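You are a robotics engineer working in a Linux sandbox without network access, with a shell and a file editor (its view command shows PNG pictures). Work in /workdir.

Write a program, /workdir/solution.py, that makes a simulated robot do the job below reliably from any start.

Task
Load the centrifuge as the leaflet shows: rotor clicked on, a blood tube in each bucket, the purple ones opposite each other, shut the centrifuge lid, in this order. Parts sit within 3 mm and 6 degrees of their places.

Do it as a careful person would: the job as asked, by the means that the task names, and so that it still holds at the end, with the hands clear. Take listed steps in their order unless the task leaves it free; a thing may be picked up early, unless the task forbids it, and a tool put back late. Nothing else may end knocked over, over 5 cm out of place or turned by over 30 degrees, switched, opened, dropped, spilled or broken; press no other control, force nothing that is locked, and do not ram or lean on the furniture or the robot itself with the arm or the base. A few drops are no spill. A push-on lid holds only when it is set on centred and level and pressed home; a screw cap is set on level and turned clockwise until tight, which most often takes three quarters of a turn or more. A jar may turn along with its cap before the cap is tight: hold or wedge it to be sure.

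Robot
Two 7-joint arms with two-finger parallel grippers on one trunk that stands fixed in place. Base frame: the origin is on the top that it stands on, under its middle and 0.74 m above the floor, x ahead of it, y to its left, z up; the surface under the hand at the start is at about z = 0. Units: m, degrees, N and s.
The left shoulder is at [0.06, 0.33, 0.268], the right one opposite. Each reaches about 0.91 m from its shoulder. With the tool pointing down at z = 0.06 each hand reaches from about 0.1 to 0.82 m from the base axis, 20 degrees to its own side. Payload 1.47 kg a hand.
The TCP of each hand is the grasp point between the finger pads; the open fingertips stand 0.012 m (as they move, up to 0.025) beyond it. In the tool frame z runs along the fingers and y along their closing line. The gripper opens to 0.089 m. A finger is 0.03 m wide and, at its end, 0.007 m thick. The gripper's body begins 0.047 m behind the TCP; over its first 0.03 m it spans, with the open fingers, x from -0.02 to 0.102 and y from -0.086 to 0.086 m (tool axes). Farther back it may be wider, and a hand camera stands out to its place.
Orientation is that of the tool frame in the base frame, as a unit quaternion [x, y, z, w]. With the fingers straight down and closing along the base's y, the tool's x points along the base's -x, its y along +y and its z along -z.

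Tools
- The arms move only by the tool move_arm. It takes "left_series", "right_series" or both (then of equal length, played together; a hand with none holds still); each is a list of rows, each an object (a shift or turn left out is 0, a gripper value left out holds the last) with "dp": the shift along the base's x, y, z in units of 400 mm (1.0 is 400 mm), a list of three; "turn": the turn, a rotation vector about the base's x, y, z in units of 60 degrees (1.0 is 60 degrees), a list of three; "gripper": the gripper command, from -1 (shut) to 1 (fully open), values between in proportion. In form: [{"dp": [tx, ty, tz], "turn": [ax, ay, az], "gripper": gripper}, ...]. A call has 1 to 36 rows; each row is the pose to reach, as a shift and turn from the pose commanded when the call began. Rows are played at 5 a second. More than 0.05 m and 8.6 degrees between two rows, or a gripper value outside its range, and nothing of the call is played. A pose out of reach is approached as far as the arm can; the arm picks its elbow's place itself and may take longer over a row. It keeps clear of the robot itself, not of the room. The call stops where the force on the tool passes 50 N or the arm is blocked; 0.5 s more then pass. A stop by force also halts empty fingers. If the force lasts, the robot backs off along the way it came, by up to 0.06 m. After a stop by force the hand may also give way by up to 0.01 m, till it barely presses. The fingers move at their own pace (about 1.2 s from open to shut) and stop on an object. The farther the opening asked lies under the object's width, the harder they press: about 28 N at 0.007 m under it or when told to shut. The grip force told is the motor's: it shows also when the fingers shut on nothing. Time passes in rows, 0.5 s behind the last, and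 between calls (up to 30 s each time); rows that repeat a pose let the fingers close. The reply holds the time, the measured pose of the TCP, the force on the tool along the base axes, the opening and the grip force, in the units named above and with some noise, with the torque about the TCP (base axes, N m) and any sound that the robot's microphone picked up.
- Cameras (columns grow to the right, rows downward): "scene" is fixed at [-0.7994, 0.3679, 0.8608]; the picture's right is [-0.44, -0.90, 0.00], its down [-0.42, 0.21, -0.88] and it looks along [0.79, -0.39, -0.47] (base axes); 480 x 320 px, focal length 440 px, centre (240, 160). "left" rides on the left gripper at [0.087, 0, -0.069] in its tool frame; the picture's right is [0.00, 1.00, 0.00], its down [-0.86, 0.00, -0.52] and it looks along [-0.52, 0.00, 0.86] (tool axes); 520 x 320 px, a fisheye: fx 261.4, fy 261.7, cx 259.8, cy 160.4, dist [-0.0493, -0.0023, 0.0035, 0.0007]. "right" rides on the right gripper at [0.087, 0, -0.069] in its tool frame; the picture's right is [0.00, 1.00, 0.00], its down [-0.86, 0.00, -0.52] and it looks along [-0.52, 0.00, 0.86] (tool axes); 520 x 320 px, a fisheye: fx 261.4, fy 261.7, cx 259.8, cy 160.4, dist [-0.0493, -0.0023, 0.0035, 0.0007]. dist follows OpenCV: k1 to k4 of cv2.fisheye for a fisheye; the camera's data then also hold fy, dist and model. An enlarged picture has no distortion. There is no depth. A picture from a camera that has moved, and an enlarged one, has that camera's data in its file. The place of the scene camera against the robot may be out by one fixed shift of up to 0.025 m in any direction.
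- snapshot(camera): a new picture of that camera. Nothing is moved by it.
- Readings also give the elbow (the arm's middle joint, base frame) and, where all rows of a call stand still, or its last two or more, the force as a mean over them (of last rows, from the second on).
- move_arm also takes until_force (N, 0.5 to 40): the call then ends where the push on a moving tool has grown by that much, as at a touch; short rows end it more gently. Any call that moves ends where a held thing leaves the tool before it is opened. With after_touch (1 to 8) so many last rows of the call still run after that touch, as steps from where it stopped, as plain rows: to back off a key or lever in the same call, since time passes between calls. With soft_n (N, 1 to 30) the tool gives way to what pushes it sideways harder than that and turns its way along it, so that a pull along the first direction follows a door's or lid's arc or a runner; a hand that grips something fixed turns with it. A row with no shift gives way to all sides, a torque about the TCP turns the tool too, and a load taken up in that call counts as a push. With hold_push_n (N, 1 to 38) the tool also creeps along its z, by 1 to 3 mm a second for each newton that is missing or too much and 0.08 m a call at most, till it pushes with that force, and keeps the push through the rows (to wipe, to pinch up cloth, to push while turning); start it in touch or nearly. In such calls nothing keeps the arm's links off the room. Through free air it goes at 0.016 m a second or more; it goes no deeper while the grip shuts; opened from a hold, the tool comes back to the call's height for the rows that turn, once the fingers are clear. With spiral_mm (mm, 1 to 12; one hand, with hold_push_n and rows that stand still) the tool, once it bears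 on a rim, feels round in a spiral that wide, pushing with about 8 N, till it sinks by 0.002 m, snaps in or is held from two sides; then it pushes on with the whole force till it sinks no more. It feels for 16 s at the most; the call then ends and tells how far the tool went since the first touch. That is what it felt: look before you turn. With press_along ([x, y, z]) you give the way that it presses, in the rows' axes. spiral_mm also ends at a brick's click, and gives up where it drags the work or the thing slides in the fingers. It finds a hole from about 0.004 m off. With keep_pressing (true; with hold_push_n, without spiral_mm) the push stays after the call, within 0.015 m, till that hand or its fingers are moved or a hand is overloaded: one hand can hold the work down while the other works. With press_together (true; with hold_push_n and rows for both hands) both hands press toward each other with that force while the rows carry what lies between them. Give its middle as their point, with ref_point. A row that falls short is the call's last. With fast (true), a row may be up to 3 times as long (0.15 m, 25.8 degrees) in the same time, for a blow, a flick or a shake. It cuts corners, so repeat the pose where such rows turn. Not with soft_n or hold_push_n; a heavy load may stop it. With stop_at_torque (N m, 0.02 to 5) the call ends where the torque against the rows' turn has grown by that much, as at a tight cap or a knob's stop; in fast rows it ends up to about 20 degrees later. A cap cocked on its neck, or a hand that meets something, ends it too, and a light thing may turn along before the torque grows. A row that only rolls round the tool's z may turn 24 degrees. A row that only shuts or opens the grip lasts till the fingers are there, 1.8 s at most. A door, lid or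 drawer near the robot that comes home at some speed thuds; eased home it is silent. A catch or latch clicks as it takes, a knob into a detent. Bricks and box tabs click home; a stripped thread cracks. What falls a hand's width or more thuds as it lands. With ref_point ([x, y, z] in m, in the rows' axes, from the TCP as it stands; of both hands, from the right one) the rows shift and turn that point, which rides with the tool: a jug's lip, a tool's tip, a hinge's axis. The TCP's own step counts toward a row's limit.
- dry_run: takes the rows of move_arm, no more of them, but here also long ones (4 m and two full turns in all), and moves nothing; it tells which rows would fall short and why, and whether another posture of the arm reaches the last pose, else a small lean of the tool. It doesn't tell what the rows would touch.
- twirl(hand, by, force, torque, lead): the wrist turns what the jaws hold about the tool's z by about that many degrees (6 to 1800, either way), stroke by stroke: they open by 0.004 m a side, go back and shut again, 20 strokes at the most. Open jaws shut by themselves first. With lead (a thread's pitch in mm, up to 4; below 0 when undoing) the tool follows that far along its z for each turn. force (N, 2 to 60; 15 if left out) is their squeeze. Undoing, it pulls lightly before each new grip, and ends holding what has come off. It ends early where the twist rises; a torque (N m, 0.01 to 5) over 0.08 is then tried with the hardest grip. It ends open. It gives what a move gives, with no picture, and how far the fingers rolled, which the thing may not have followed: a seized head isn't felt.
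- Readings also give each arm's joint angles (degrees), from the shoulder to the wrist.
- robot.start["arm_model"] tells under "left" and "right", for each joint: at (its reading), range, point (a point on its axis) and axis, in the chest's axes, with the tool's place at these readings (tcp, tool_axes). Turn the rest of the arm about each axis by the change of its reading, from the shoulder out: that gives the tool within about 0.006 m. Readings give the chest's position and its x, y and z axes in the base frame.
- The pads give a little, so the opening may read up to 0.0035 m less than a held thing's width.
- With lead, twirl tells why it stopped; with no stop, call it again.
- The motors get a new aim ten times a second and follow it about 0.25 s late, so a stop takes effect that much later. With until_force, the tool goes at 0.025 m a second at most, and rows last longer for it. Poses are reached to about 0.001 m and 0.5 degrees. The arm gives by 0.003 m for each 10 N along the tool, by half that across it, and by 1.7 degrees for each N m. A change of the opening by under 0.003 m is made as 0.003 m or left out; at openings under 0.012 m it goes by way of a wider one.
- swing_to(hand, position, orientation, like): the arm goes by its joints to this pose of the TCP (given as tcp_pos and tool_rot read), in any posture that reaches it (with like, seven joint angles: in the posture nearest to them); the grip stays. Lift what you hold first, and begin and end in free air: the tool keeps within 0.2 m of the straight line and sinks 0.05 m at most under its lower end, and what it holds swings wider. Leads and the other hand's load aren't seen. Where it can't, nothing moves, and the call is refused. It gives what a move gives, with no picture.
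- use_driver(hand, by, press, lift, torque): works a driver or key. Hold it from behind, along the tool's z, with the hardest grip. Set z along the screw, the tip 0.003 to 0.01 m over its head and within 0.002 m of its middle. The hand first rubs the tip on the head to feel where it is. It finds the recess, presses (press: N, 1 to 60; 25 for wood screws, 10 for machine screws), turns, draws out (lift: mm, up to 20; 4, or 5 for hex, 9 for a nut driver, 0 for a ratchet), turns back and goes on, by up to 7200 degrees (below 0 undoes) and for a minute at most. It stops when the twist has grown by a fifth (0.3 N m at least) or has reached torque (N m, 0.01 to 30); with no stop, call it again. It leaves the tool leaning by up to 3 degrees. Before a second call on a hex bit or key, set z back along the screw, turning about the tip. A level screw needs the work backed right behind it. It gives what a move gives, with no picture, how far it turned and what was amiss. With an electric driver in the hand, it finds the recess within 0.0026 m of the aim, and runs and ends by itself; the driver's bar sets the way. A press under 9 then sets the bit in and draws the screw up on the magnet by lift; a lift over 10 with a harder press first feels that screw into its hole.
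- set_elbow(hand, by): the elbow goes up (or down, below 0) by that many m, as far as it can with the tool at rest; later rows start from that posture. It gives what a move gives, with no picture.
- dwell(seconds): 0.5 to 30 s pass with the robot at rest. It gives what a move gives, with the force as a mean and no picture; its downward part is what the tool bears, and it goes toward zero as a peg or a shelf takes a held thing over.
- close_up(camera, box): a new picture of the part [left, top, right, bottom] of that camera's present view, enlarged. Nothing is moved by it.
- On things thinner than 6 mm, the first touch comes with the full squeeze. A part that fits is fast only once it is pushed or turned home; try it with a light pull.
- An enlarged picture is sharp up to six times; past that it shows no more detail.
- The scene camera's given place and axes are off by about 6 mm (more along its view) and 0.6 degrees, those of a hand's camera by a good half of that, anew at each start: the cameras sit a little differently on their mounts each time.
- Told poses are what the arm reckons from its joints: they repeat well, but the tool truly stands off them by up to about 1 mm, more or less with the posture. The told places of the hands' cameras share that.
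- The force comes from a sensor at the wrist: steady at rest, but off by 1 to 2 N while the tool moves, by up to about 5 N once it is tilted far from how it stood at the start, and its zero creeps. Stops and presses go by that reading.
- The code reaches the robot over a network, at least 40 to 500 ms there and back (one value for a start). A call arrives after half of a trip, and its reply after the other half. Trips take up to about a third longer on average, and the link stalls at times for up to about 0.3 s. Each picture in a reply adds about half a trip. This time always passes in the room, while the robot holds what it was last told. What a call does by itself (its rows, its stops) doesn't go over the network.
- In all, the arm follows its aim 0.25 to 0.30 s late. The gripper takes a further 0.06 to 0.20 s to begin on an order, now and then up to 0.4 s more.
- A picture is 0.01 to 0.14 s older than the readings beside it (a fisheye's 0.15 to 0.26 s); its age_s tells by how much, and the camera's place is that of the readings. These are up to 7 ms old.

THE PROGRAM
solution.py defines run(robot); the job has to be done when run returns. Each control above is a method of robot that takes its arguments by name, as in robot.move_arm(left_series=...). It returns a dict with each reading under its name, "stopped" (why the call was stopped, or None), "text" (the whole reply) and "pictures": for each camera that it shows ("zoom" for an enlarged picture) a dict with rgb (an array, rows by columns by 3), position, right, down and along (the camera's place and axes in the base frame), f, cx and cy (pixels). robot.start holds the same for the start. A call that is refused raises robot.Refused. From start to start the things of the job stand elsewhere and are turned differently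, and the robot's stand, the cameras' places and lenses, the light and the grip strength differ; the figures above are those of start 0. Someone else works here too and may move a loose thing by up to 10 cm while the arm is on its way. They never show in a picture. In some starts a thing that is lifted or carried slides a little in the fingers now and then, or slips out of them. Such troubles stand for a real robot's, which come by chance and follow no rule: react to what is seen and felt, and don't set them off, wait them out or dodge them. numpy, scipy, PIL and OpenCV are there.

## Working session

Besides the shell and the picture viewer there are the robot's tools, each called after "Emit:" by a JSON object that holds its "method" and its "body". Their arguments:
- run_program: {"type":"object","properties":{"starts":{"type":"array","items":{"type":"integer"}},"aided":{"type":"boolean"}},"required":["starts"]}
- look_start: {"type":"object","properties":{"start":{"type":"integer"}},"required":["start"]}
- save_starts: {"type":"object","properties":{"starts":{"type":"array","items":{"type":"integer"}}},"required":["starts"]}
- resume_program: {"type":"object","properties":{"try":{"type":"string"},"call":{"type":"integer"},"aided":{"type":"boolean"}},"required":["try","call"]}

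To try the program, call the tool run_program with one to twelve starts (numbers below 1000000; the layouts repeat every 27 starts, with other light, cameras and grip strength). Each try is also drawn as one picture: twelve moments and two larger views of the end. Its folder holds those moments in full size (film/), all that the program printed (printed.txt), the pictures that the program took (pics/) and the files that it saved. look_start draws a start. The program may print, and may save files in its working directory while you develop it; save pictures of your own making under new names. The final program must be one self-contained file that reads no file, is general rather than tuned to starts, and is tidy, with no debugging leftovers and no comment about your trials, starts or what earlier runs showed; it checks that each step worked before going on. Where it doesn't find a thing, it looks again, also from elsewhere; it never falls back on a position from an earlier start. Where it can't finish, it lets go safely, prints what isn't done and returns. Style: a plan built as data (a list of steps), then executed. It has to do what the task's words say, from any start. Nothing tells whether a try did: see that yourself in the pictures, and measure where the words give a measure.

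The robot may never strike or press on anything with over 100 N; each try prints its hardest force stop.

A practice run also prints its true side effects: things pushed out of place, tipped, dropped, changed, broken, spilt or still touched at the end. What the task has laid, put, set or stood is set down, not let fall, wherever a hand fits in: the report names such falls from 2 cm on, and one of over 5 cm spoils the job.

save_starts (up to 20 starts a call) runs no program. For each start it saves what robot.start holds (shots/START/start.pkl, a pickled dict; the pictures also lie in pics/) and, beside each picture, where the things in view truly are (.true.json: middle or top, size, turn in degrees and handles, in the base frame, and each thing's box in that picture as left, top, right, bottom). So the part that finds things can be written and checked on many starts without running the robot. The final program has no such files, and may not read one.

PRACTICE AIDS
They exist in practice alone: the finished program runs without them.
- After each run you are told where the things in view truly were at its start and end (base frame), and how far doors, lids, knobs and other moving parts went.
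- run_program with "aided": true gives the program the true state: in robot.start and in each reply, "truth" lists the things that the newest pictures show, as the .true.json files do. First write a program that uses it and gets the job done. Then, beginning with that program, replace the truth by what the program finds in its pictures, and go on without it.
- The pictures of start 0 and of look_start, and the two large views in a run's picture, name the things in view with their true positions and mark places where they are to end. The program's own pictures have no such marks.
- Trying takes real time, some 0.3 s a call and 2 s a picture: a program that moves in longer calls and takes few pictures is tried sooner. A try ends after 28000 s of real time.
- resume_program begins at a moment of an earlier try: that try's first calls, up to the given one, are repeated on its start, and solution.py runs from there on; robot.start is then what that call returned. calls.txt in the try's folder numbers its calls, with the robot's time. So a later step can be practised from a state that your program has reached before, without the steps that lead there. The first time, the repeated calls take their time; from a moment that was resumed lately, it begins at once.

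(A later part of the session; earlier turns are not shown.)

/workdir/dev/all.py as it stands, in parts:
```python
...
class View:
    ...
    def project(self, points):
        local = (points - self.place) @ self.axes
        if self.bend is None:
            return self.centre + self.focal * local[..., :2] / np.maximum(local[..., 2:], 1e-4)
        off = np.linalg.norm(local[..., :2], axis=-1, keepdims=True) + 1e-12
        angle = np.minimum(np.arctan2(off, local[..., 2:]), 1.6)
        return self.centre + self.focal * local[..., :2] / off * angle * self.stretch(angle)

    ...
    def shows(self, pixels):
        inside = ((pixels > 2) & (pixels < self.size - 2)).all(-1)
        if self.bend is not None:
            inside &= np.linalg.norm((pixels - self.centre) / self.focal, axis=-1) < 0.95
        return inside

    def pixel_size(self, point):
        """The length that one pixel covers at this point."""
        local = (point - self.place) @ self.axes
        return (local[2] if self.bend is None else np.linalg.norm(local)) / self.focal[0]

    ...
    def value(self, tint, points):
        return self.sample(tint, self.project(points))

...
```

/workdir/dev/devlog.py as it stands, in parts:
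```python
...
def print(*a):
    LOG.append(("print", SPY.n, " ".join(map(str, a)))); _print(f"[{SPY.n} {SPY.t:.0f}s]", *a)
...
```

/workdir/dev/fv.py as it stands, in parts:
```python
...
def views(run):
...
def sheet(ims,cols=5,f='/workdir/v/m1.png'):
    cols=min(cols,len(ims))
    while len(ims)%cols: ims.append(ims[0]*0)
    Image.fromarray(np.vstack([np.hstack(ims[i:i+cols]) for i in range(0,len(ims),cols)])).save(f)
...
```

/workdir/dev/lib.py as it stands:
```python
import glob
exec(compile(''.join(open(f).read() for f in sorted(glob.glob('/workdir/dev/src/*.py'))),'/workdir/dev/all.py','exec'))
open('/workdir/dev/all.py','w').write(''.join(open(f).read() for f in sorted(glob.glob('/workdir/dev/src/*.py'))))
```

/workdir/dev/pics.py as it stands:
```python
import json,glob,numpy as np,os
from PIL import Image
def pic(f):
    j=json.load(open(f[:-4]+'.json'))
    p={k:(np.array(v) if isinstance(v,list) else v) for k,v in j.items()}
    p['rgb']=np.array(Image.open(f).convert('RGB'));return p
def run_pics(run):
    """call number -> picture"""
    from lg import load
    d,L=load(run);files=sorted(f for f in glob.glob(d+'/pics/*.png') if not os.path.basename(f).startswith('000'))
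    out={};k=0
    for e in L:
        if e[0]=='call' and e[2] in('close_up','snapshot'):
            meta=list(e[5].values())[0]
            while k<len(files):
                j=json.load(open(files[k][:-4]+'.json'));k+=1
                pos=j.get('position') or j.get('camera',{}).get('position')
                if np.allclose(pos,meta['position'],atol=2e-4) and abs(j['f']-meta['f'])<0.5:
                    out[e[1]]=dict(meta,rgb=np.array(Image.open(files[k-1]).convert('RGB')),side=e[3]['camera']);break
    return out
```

View /workdir/v/m1.png

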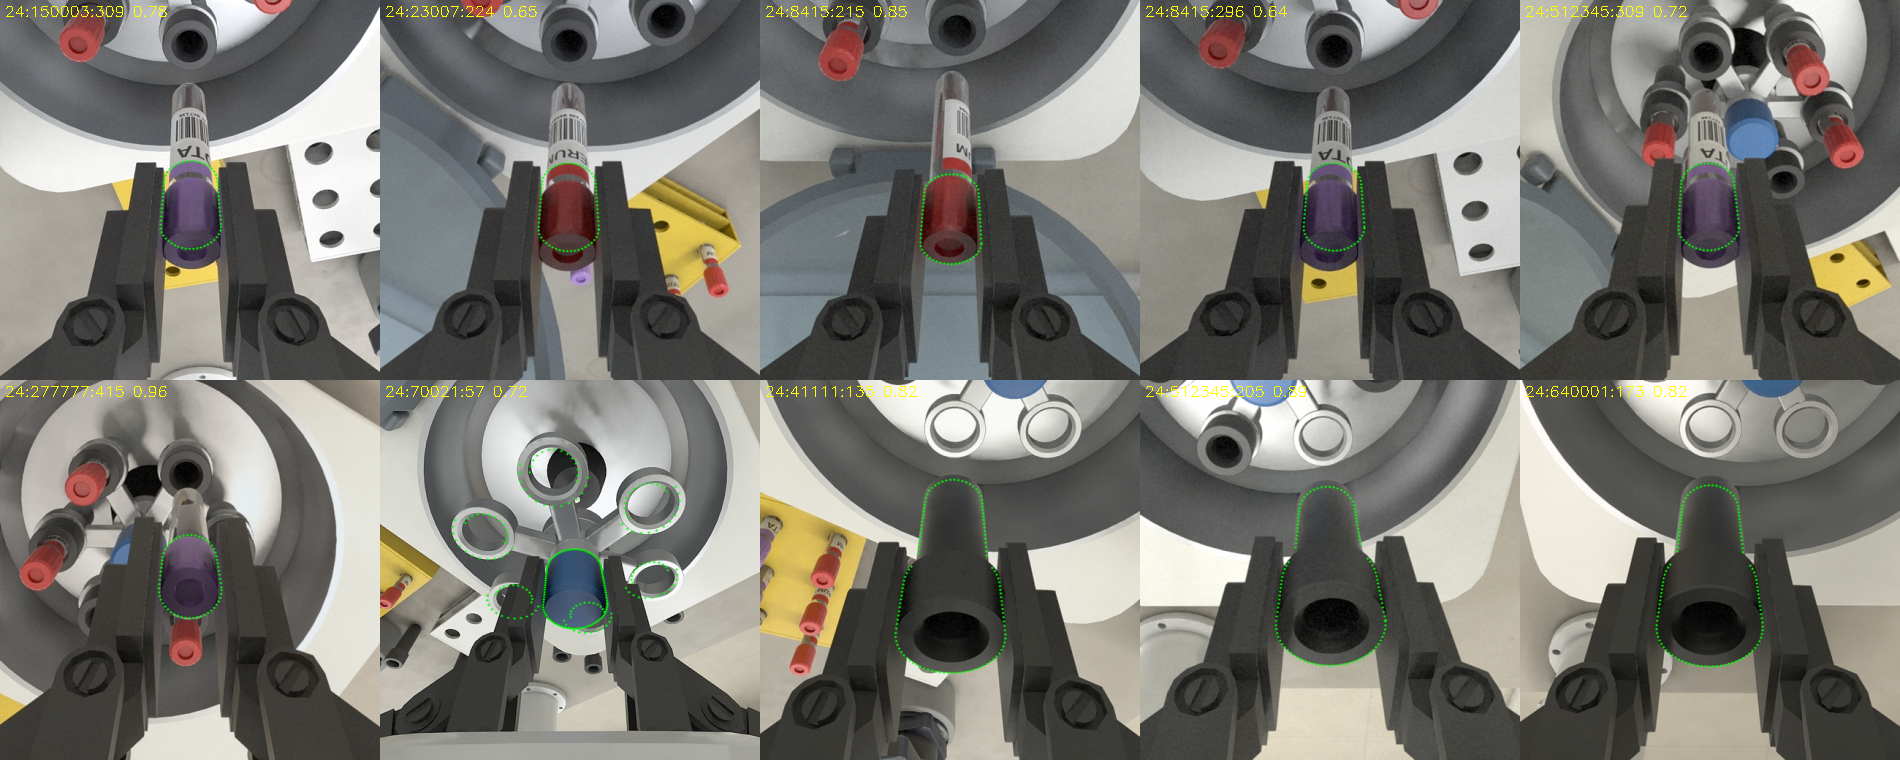

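```bash
cd /workdir/dev; cat > t42.py <<'E'
from fv import *
L,V=views('24:70021');c=np.array([0.297,0.059,0.007]);ims=[]
for n,v in V.items():
    if n<220: continue
    u=v.project(c)
    if v.shows(u) and v.value('red',c+np.array([[x,y,0] for x in np.arange(-.04,.041,.004) for y in np.arange(-.04,.041,.004)])).max()>0.3:
        h=int(0.07/v.pixel_size(c));im=cv2.getRectSubPix(v.picture['rgb'],(2*h,2*h),tuple(map(float,u)));im=cv2.resize(im,(230,230));cv2.putText(im,f"{n} {'w' if v.bend is not None else 'z'} {np.linalg.norm(v.place-c):.2f}",(3,14),0,0.5,(255,255,0));ims.append(im)
print(len(ims));sheet(ims[::max(1,len(ims)//16)][:16],8)
E
python3 t42.py
```

```text
85
```

View /workdir/v/m1.png

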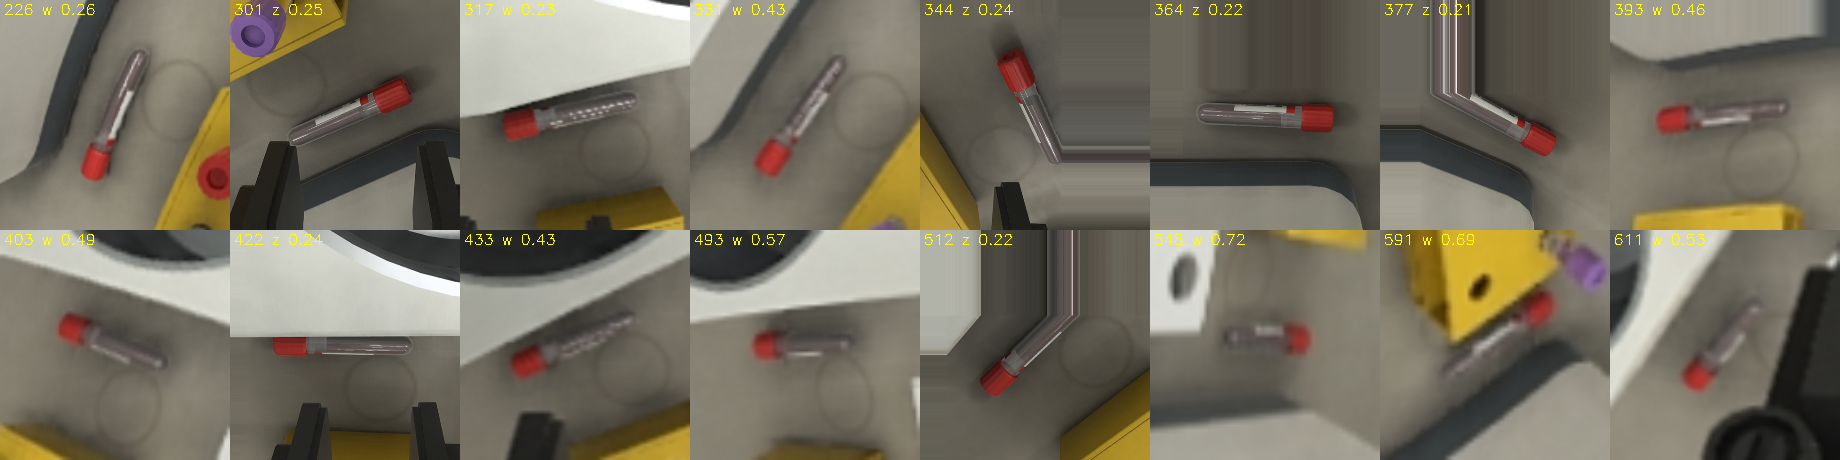

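```bash
cd /workdir/dev; wc -l src/*.py; cat src/1_base.py src/2_arm.py
```

```text
  158 src/1_base.py
  280 src/2_arm.py
  459 src/3_see.py
  110 src/4_hand.py
  115 src/5_bench.py
  192 src/6_ways.py
  550 src/7_job.py
 1864 total
"""Load the centrifuge: rotor, six buckets, six blood tubes (purple opposite purple), lid.

Lengths are in metres. The hand cameras find everything; a small model of the arms and of
the bench picks the postures and the ways between them. The plan is at the end of the file.
"""
import heapq
from dataclasses import dataclass, replace
from functools import cached_property
from itertools import product

import cv2
import numpy as np
from scipy import ndimage
from scipy.optimize import least_squares
from scipy.spatial.distance import cdist
from scipy.spatial.transform import Rotation, Slerp

X, Y, UP = np.eye(3)

# ---------------------------------------------------------------- sizes of the parts
# The centrifuge's frame lies on the bench under the spindle: x along the hinge, y toward it.
RIM_Z, RIM_RADIUS, BOWL_FLOOR_Z = 0.120, 0.105, 0.036
HOUSING_SIDE, HOUSING_FRONT, HOUSING_BACK = 0.119, -0.143, 0.125
CONE = ((0.080, 0.020), (0.036, 0.030))          # height and radius of its top and foot
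HINGE = np.array([0.0, 0.118, 0.128])
LID_OPEN, LID_RADIUS = 100.0, 0.113
TAB_REACH, TAB_WIDTH, TAB_TOP_Z = 0.243, 0.055, 0.136
RING_PITCH, RING_OUTER, RING_INNER, RING_DEPTH = 0.048, 0.0155, 0.011, 0.036
ROTOR_RADIUS = RING_PITCH + RING_OUTER
MOUTH_RADIUS = 0.009                             # of a bucket
PAD_BACK = 0.008                                 # from the fingertips to where the pads bear
LOW_THINGS_Z = 0.036                             # the hands keep above an empty rack
WALL_BEHIND, WALL_BESIDE = 0.43, 0.81            # the arms stay on this side of the walls


@dataclass(frozen=True)
class Kind:
    """A sort of part. Depths count down from the middle of its top."""
    name: str
    tint: str            # the picture channel in which it stands out
    outline: tuple       # (depth, radius) pairs of each convex piece that has this tint
    length: float
    width: float         # where it is gripped
    grip_depth: float    # how far down the fingertips may reach
    rest_z: float        # height of its top where it waits
    seat_z: float        # height of its top in the centrifuge
    plunge: float        # how far it sinks from where its foot meets its seat


def tube_kind(colour):
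    cap = (((0.0, 0.0072), (0.001, 0.008), (0.019, 0.008)),)
    return Kind(f"{colour} tube", colour, cap, 0.083, 0.016, 0.017, 0.089, 0.149, 0.052)


ROTOR = Kind("rotor", "blue", (((0.0, 0.0125), (0.0015, 0.014), (0.025, 0.014)),),
             0.056, 0.028, 0.022, 0.056, 0.136, 0.020)
BUCKET = Kind("bucket", "dark", (((0.0, 0.0135), (0.017, 0.0135)),
                                 ((0.017, 0.0105), (0.060, 0.0105), (0.064, 0.008))),
              0.064, 0.027, 0.016, 0.064, 0.118, 0.046)
TUBES = RED, PURPLE = tube_kind("red"), tube_kind("purple")
STOCK = {ROTOR: 1, BUCKET: 6, RED: 4, PURPLE: 2}


@dataclass(eq=False)
class Part:
    """A part's pose: the middle of its top, and axes whose z runs from its foot to its top."""
    kind: Kind
    top: np.ndarray
    axes: np.ndarray
    score: float = 0.0       # how clearly it was seen
    doubt: float = 0.0       # how far off its place may be

    def at(self, depth):
        return self.top - depth * self.axes[:, 2]

    def carried(self, shift, turn):
        return replace(self, top=shift + turn @ self.top, axes=turn @ self.axes)

    def same_as(self, other):
        return self.kind is other.kind and apart(self.top, other.top) < 0.024

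    @property
    def upright(self):
        return self.axes[2, 2] > 0.9


class Trouble(Exception):
    """A move or a step did not work out."""


# ---------------------------------------------------------------- geometry
def unit(v):
    return v / (np.linalg.norm(v, axis=-1, keepdims=True) + 1e-12)


def about(axis, degrees):
    return Rotation.from_rotvec(np.radians(degrees) * np.asarray(axis)).as_matrix()


def heading(v):
    return float(np.degrees(np.arctan2(v[1], v[0])))


def compass(degrees):
    a = np.radians(degrees)
    return np.stack([np.cos(a), np.sin(a), np.zeros_like(a)], -1)


def wrap(angle, period=360.0):
    return (angle + period / 2) % period - period / 2


def level(point, z):
    return point * np.array([1, 1, 0]) + np.multiply.outer(z, UP)


def apart(a, b):
    return float(np.hypot(a[0] - b[0], a[1] - b[1]))


def tool_down(yaw, lean=0.0):
    """Fingers down, camera on the side given by yaw; a positive lean lifts the camera."""
    return about(UP, yaw) @ np.diag([1.0, -1.0, -1.0]) @ about(Y, lean)


def fingertip(gap):
    """How far the fingertips stand beyond the TCP at this opening."""
    return float(np.interp(gap, [0.0, 0.03, 0.055, 0.089], [0.025, 0.0235, 0.0205, 0.012]))


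def prism(centre, half, corner=0.0, axes=np.eye(3), hole=-1.0):
    """An obstacle: a box with round upright corners, perhaps with a round hole through it."""
    return np.r_[centre, half, corner, hole, np.asarray(axes).ravel()]


def rod(a, b, radius):
    a, b = np.asarray(a, float), np.asarray(b, float)
    axes = Rotation.align_vectors([unit(b - a)], [UP])[0].as_matrix()
    return prism((a + b) / 2, (radius, radius, np.linalg.norm(b - a) / 2), radius, axes)


def distance_to(prisms, points):
    """Signed distance from each point to the nearest of the prisms."""
    prisms = np.asarray(prisms, np.float32)
    axes = prisms[:, 8:].reshape(-1, 3, 3)
    flat = points.reshape(-1, 3).astype(np.float32)
    x, y, z = (flat @ axes[:, :, i].T - (prisms[:, :3] * axes[:, :, i]).sum(1) for i in range(3))
    corner = prisms[:, 6]
    dx, dy = np.abs(x) - prisms[:, 3] + corner, np.abs(y) - prisms[:, 4] + corner

    def join(a, b):
        outside = np.sqrt(np.maximum(a, 0) ** 2 + np.maximum(b, 0) ** 2)
        return outside + np.minimum(np.maximum(a, b), 0)

    side = np.maximum(join(dx, dy) - corner, prisms[:, 7] - np.sqrt(x * x + y * y))
    return join(side, np.abs(z) - prisms[:, 5]).min(1).reshape(points.shape[:-1])


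# ---------------------------------------------------------------- model of the robot
CAMERA_PLACE = np.array([0.087, 0.0, -0.0695])
CAMERA_AXES = np.array([[0.0, -0.8559, -0.5171], [1.0, 0.0, 0.0], [0.0, -0.5171, 0.8559]])
JOINT_WEIGHTS = np.array([1, 1.3, 0.7, 1, 0.5, 0.6, 0.35])
MAST = [rod((0, 0, 0), (0, 0, 0.09), 0.045), prism((-0.01, 0, 0.095), (0.085, 0.03, 0.012)),
        rod((-0.066, 0, 0.085), (-0.066, 0, 0.13), 0.036),
        rod((-0.005, 0, 0.1), (-0.19, 0, 0.75), 0.022), prism((-0.17, 0, 0.85), (0.07, 0.07, 0.11))]


def joint_distances(some, others):
    return cdist(some * JOINT_WEIGHTS, others * JOINT_WEIGHTS)


def link_balls(side):
    """Balls (link, x, y, z, radius) that cover the stretched arm, measured from its shoulder."""
    limbs = [(0, (0, 0, -0.22), (0, 0, -0.22), 0.072, 1), (0, (0, 0, -0.165), (0, 0, -0.11), 0.05, 3),
             (1, (0, 0, -0.08), (0, 0, 0), 0.052, 4),
             (2, (0, -0.088, -0.005), (0, -0.088, 0.125), 0.05, 4),
             (2, (0, -0.04, 0.125), (0, 0, 0.15), 0.05, 2),
             (3, (0, 0, 0.2), (0.0525, 0, 0.293), 0.048, 3),
             (3, (0.0525, -0.035, 0.293), (0.0525, 0.04, 0.293), 0.046, 2),
             (4, (0.0525, 0.082, 0.293), (-0.025, 0.082, 0.395), 0.048, 4),
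             (4, (-0.025, 0.03, 0.4), (-0.025, 0, 0.47), 0.047, 3),
             (5, (-0.025, 0.031, 0.515), (-0.025, 0.062, 0.555), 0.038, 2),
             (5, (-0.025, 0.062, 0.595), (-0.025, 0.062, 0.6355), 0.04, 2),
             (6, (-0.025, 0, 0.6355), (-0.101, 0, 0.6355), 0.046, 3),
             (6, (-0.101, 0, 0.675), (-0.101, 0, 0.715), 0.042, 2)]
    balls = np.array([(link, *p, r) for link, a, b, r, n in limbs for p in np.linspace(a, b, n)])
    return balls * [1, 1, 1 if side == "left" else -1, 1, 1]


def hand_balls(gap, load):
    """Balls (x, y, z, radius, precision) that cover the hand and its load, in the tool's frame.

    What is placed precisely may pass closer: on a straight move its clearance counts that much more.
    """
    tip = fingertip(gap)
    joint, knuckle = np.array([gap / 2 + 0.008, tip - 0.043]), np.array([0.047, -0.031]) + gap * np.array([0.36, -0.37])
    balls = [(0.058, 0, -0.105, 0.018, 2), (-0.037, 0, -0.1, 0.027, 2)]
    for s in (-1, 1):
        balls += [(0.093, s * 0.007, -0.08, 0.019, 2.5)]
        balls += [(x, s * (gap / 2 + 0.003), tip - 0.005, 0.005, 4) for x in (-0.011, 0, 0.011)]
        balls += [(x, s * (gap / 2 + 0.005), tip - 0.02, 0.008, 4) for x in (-0.008, 0.008)]
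        balls += [(0, s * y, z, r, 3) for (y, z), r in zip(np.linspace(joint, knuckle, 3), (0.013, 0.011, 0.01))]
        balls += [(0, s * 0.012, -0.066, 0.024, 2), (0, s * 0.034, -0.064, 0.024, 2),
                  (0, s * 0.022, -0.103, 0.033, 2), (0, s * 0.01, -0.138, 0.04, 1.5),
                  (0, s * 0.046, -0.16, 0.014, 1.5)]
    if load is not None:
        radius = load.kind.width / 2
        depths = np.linspace(radius, load.kind.length - radius, 3)
        balls += [(*load.at(d), radius + 0.002, 4) for d in depths]
        if load.kind is ROTOR:
            rings = ring_centres(load) - 0.006 * load.axes[:, 2]
            balls += [(*c, RING_OUTER + 0.002, 4) for c in rings]
    return np.array(balls)


def ring_centres(rotor):
    return rotor.at(RING_DEPTH) + RING_PITCH * compass(60.0 * np.arange(6)) @ rotor.axes.T


class Linkage:
    """Forward and inverse kinematics of one arm, for many postures at once (radians)."""

    def __init__(self, start, side):
        model = start["arm_model"][side]
        chest, chest_axes = np.array(start["chest position"]), np.array(start["chest axes"])
        points = np.array(model["point"] + [model["tcp"]]) @ chest_axes + chest
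        axes = np.vstack([unit(np.array(model["axis"])), model["tool_axes"]]) @ chest_axes
        for i, angle in enumerate(model["at"]):
            back = about(axes[i], -angle)
            points[i + 1:] = (points[i + 1:] - points[i]) @ back.T + points[i]
            axes[i + 1:] = axes[i + 1:] @ back.T
        self.points, self.axes = points, axes[:7]
        self.tool_axes = Rotation.from_matrix(axes[7:].T).as_matrix()
        self.shoulder = points[0]
        self.limits = np.radians(np.array(model["range"]) + np.outer([6, 4, 6, 3, 6, 6, 8], [1, -1]))
        self.balls = link_balls(side)

    def frames(self, q):
        """Turn and shift of the foot and of each link against the stretched arm."""
        turns, shifts = [np.tile(np.eye(3), (len(q), 1, 1))], [np.zeros((len(q), 3))]
        for i in range(7):
            pivot = turns[-1] @ self.points[i] + shifts[-1]
            turns.append(turns[-1] @ Rotation.from_rotvec(q[:, i, None] * self.axes[i]).as_matrix())
            shifts.append(pivot - turns[-1] @ self.points[i])
        return np.stack(turns, 1), np.stack(shifts, 1)

    def tool(self, q):
        turns, shifts = self.frames(q)
        return turns[:, 7] @ self.points[7] + shifts[:, 7], turns[:, 7] @ self.tool_axes

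    def upright(self, bearing, radius, z):
        """Elbow-up postures with the fingers straight down, or the nearest to them."""
        upper, fore = np.hypot(0.0525, 0.293), np.hypot(0.0775, 0.3425)
        out, high = radius - 0.076, z + 0.247 - self.shoulder[2]
        bend = np.arccos(np.clip((out ** 2 + high ** 2 - upper ** 2 - fore ** 2)
                                 / (2 * upper * fore), -0.92, 0.97))
        pitch = np.arctan2(out, high) - np.arctan2(fore * np.sin(bend), upper + fore * np.cos(bend))
        q = np.zeros((len(bend), 7))
        q[:, 0] = bearing * self.axes[0, 2]
        q[:, 1] = pitch - np.arctan2(0.0525, 0.293)
        q[:, 3] = bend + np.arctan2(0.0525, 0.293) + np.arctan2(0.0775, 0.3425)
        q[:, 5] = np.pi - q[:, 1] - q[:, 3]
        return q

    def solve(self, places, turns, swivel=0.0, seed=None):
        """Postures for these tool poses with the third joint at swivel, and which ones hold."""
        if seed is None:
            wrist = places - 0.247 * turns[:, :, 2] - self.shoulder
            q = self.upright(np.arctan2(wrist[:, 1], wrist[:, 0]), np.hypot(wrist[:, 0], wrist[:, 1]),
                             wrist[:, 2] + self.shoulder[2] - 0.247)
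            rest = self.tool(q)[1].transpose(0, 2, 1) @ turns
            roll = np.arctan2(rest[:, 1, 0] - rest[:, 0, 1], rest[:, 0, 0] + rest[:, 1, 1])
            q[:, 6], q[:, 2] = roll * self.axes[6, 2], swivel
            backhand = np.abs(q[:, 2]) > np.pi / 2
            q[backhand, :2] = q[backhand, :2] * [1, -1] + [np.pi, 0]
        else:
            q = np.array(np.broadcast_to(seed, (len(places), 7)))
        free, busy = [0, 1, 3, 4, 5, 6], np.arange(len(q))
        for _ in range(30):
            turn, shift = self.frames(q[busy])
            tcp = turn[:, 7] @ self.points[7] + shift[:, 7]
            twist = turns[busy] @ (turn[:, 7] @ self.tool_axes).transpose(0, 2, 1)
            miss = np.c_[places[busy] - tcp, 0.3 * Rotation.from_matrix(twist).as_rotvec()]
            axes = np.einsum("nijk,ik->nij", turn[:, :7], self.axes)
            pivots = np.einsum("nijk,ik->nij", turn[:, :7], self.points[:7]) + shift[:, :7]
            slope = np.concatenate([np.cross(axes, tcp[:, None] - pivots), 0.3 * axes], 2)[:, free]
            normal = slope @ slope.transpose(0, 2, 1) + 1e-4 * np.eye(6)
            step = np.linalg.solve(normal, slope @ miss[..., None])[..., 0]
            q[np.ix_(busy, free)] += step / np.maximum(1, np.abs(step).max(1, keepdims=True) / 0.4)
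            busy = busy[np.abs(miss).max(1) > 3e-4]
            if not len(busy):
                break
        if seed is None:
            q[:, [0, 6]] = wrap(q[:, [0, 6]], 2 * np.pi)
        holds = self.within_limits(q) & (q[:, 3] > np.radians(38))
        holds[busy] = False
        return q, holds

    def within_limits(self, q):
        return ((q > self.limits[:, 0]) & (q < self.limits[:, 1])).all(1)

    def body(self, q, gap, load=None):
        """Centres (posture, ball, xyz), radii, precisions and link numbers of the covering balls."""
        hand = hand_balls(gap, load)
        links = np.r_[self.balls[:, 0], np.full(len(hand), 7)].astype(int)
        stretched = np.vstack([self.balls[:, 1:4] + self.shoulder,
                               hand[:, :3] @ self.tool_axes.T + self.points[7]])
        turns, shifts = self.frames(q)
        centres = np.einsum("nbij,bj->nbi", turns[:, links], stretched) + shifts[:, links]
        precisions = np.r_[np.ones(len(self.balls)), hand[:, 4]]
        return centres, np.r_[self.balls[:, 4], hand[:, 3]], precisions, links


@dataclass
class Space:
    """The free room for one arm, given obstacles, the other arm's balls and the hand's state."""
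    linkage: Linkage
    prisms: np.ndarray
    other: np.ndarray
    gap: float
    load: Part = None
    precise: bool = False

    def room(self, centres, radii, precisions):
        """How far each ball is from the obstacles and from the other arm."""
        room = (distance_to(self.prisms, centres) - radii) * (precisions if self.precise else 1)
        to_other = (cdist(centres.reshape(-1, 3), self.other[:, :3]) - self.other[:, 3]).min(1)
        return np.minimum(room, to_other.reshape(room.shape) - radii - 0.004)

    def hand_room(self, places, turns):
        """The room that the hand alone has at each of these tool poses."""
        balls = hand_balls(self.gap, self.load)
        return self.room(places[:, None] + balls[:, :3] @ turns.transpose(0, 2, 1), *balls[:, 3:].T).min(1)

    def clearances(self, q):
        """For each posture: the room that the links have, and the room that the hand has."""
        centres, radii, precisions, links = self.linkage.body(np.atleast_2d(q), self.gap, self.load)
        room = self.room(centres, radii, precisions)
        arm = room[:, (links >= 2) & (links < 7)].min(1)
        for far, near in ((links >= 5, links <= 2), (links == 7, (links >= 3) & (links <= 5))):
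            a, b = centres[:, far], centres[:, near]
            squares = (a * a).sum(2)[:, :, None] + (b * b).sum(2)[:, None] - 2 * a @ b.transpose(0, 2, 1)
            gaps = np.sqrt(np.maximum(squares, 0)) - radii[far, None] - radii[near]
            arm = np.minimum(arm, gaps.min((1, 2)) - 0.008)
        return np.c_[arm, room[:, links == 7].min(1)]

    def clearance(self, q):
        return self.clearances(q).min(1)

    def passable(self, a, b, margin, barred):
        """Whether the joints can go straight from a to b. The margin may be less toward tight ends."""
        count = int(np.abs((b - a) * [0.7, 0.7, 0.3, 0.5, 0.2, 0.3, 0.12]).sum() / 0.015) + 3
        q = np.linspace(a, b, count)
        to_barred = joint_distances(q, barred)
        if (to_barred < np.minimum(0.1, to_barred[0])).any():
            return False
        growth, ends = np.outer(np.arange(count), [0.0003, 0.002]), self.clearances(q[[0, -1]]) - 0.004
        need = np.minimum(np.minimum(ends[0] + growth, ends[1] + growth[::-1]), margin)
        return all((self.clearances(q[some]) >= need[some]).all() for some in (slice(1, None, 6), slice(None)))

    def stations(self, start, goal):
        """Postures to go by: back from both ends, and with the fingers down at several heights."""
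        linkage, ends = self.linkage, np.array([start, goal])
        places, turns = linkage.tool(ends)
        found = []
        for rise, way_out in product((0.05, 0.12, 0.22), (UP, -turns[:, :, 2])):
            q, holds = linkage.solve(places + rise * way_out, turns, seed=ends)
            found += [np.r_[p[:6], roll] for p in q[holds] for roll in ends[:, 6]]
        bearings = np.linspace(start[0], goal[0], 3) * linkage.axes[0, 2]
        radii = [0.17, 0.26, 0.38, *np.hypot(*(places - linkage.shoulder)[:, :2].T)]
        grid = np.array(list(product(bearings, radii, (0.24, 0.33, 0.43, 0.54), ends[:, 6])))
        q = linkage.upright(*grid.T[:3])
        q[:, 6] = grid[:, 3]
        q = np.vstack([np.reshape(found, (-1, 7)), q])
        return q[linkage.within_limits(q)]

    def by_stations(self, start, goal, margin, barred):
        """The postures of the shortest free way over the stations, or None."""
        stations = self.stations(start, goal)
        nodes = np.vstack([start, goal, stations[self.clearance(stations) > margin + 0.004]])
        cost = joint_distances(nodes, nodes) + 0.3
        queue = sorted((cost[0, j] + (j != 1) * cost[j, 1], cost[0, j], 0, j) for j in range(1, len(nodes)))
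        ways, checks = {0: []}, 0
        while queue and checks < 400 and 1 not in ways:
            _, so_far, i, j = heapq.heappop(queue)
            checks += j not in ways
            if j not in ways and self.passable(nodes[i], nodes[j], margin, barred):
                ways[j] = ways[i] + [nodes[j]]
                for k in set(range(len(nodes))) - set(ways):
                    total = so_far + cost[j, k]
                    heapq.heappush(queue, (total + 1.5 * (k != 1) * cost[k, 1], total, j, k))
        return ways.get(1)

    def by_wandering(self, start, goal, margin, barred):
        """The postures of a crooked way, found by growing a tree of short steps from each end, or None."""
        linkage, chance = self.linkage, np.random.default_rng(0)
        trees, parents = [start[None], goal[None]], [[0], [0]]
        at_ends = self.clearances(np.array([start, goal])) - 0.003

        def branch(side, node):
            return (branch(side, parents[side][node]) if node else []) + [trees[side][node]]

        for side in np.arange(400) % 2:
            nodes, others = trees[side], trees[1 - side]
            targets = np.vstack([chance.choice(nodes, 30), chance.choice(others, 10)])
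            targets += chance.normal(0, 0.4, targets.shape) / JOINT_WEIGHTS
            roots = joint_distances(targets, nodes).argmin(1)
            steps = 0.15 * unit((targets - nodes[roots]) * JOINT_WEIGHTS) / JOINT_WEIGHTS
            tips = nodes[roots] + steps
            free = linkage.within_limits(tips) & (linkage.tool(tips)[1][:, 2, 2] < -0.4)
            free &= (joint_distances(tips, barred) > 0.1).all(1)
            for q in (tips, tips - steps / 3, tips - steps / 1.5):
                need = np.minimum(at_ends[side] + joint_distances(q, nodes[:1]) * [0.015, 0.06], margin + 0.004)
                free &= (self.clearances(q) > need).all(1)
            trees[side] = np.vstack([nodes, tips[free]])
            parents[side] += list(roots[free])
            if free.any():
                gaps = joint_distances(tips[free], others)
                new, old = np.unravel_index(gaps.argmin(), gaps.shape)
                if self.passable(tips[free][new], others[old], margin, barred):
                    way = branch(side, len(nodes) + new) + branch(1 - side, old)[::-1]
                    return self.straightened(way[::-1] if side else way, margin, barred)
        return None

    def straightened(self, way, margin, barred):
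        """The postures of a way after its first, without those that can be passed by."""
        if len(way) == 1:
            return []
        reach = next((k for k in range(len(way) - 1, 1, -1) if self.passable(way[0], way[k], margin, barred)), 1)
        return [way[reach]] + self.straightened(way[reach:], margin, barred)

    def route(self, start, goal, barred):
        """A free way to goal that keeps off the barred postures, as roomy as can be found, or None."""
        tries = ((self.by_stations, 0.035), (self.by_stations, 0.025),
                 (self.by_wandering, 0.025), (self.by_wandering, 0.012))
        return next(filter(None, (find(start, goal, margin, barred) for find, margin in tries)), None)
```

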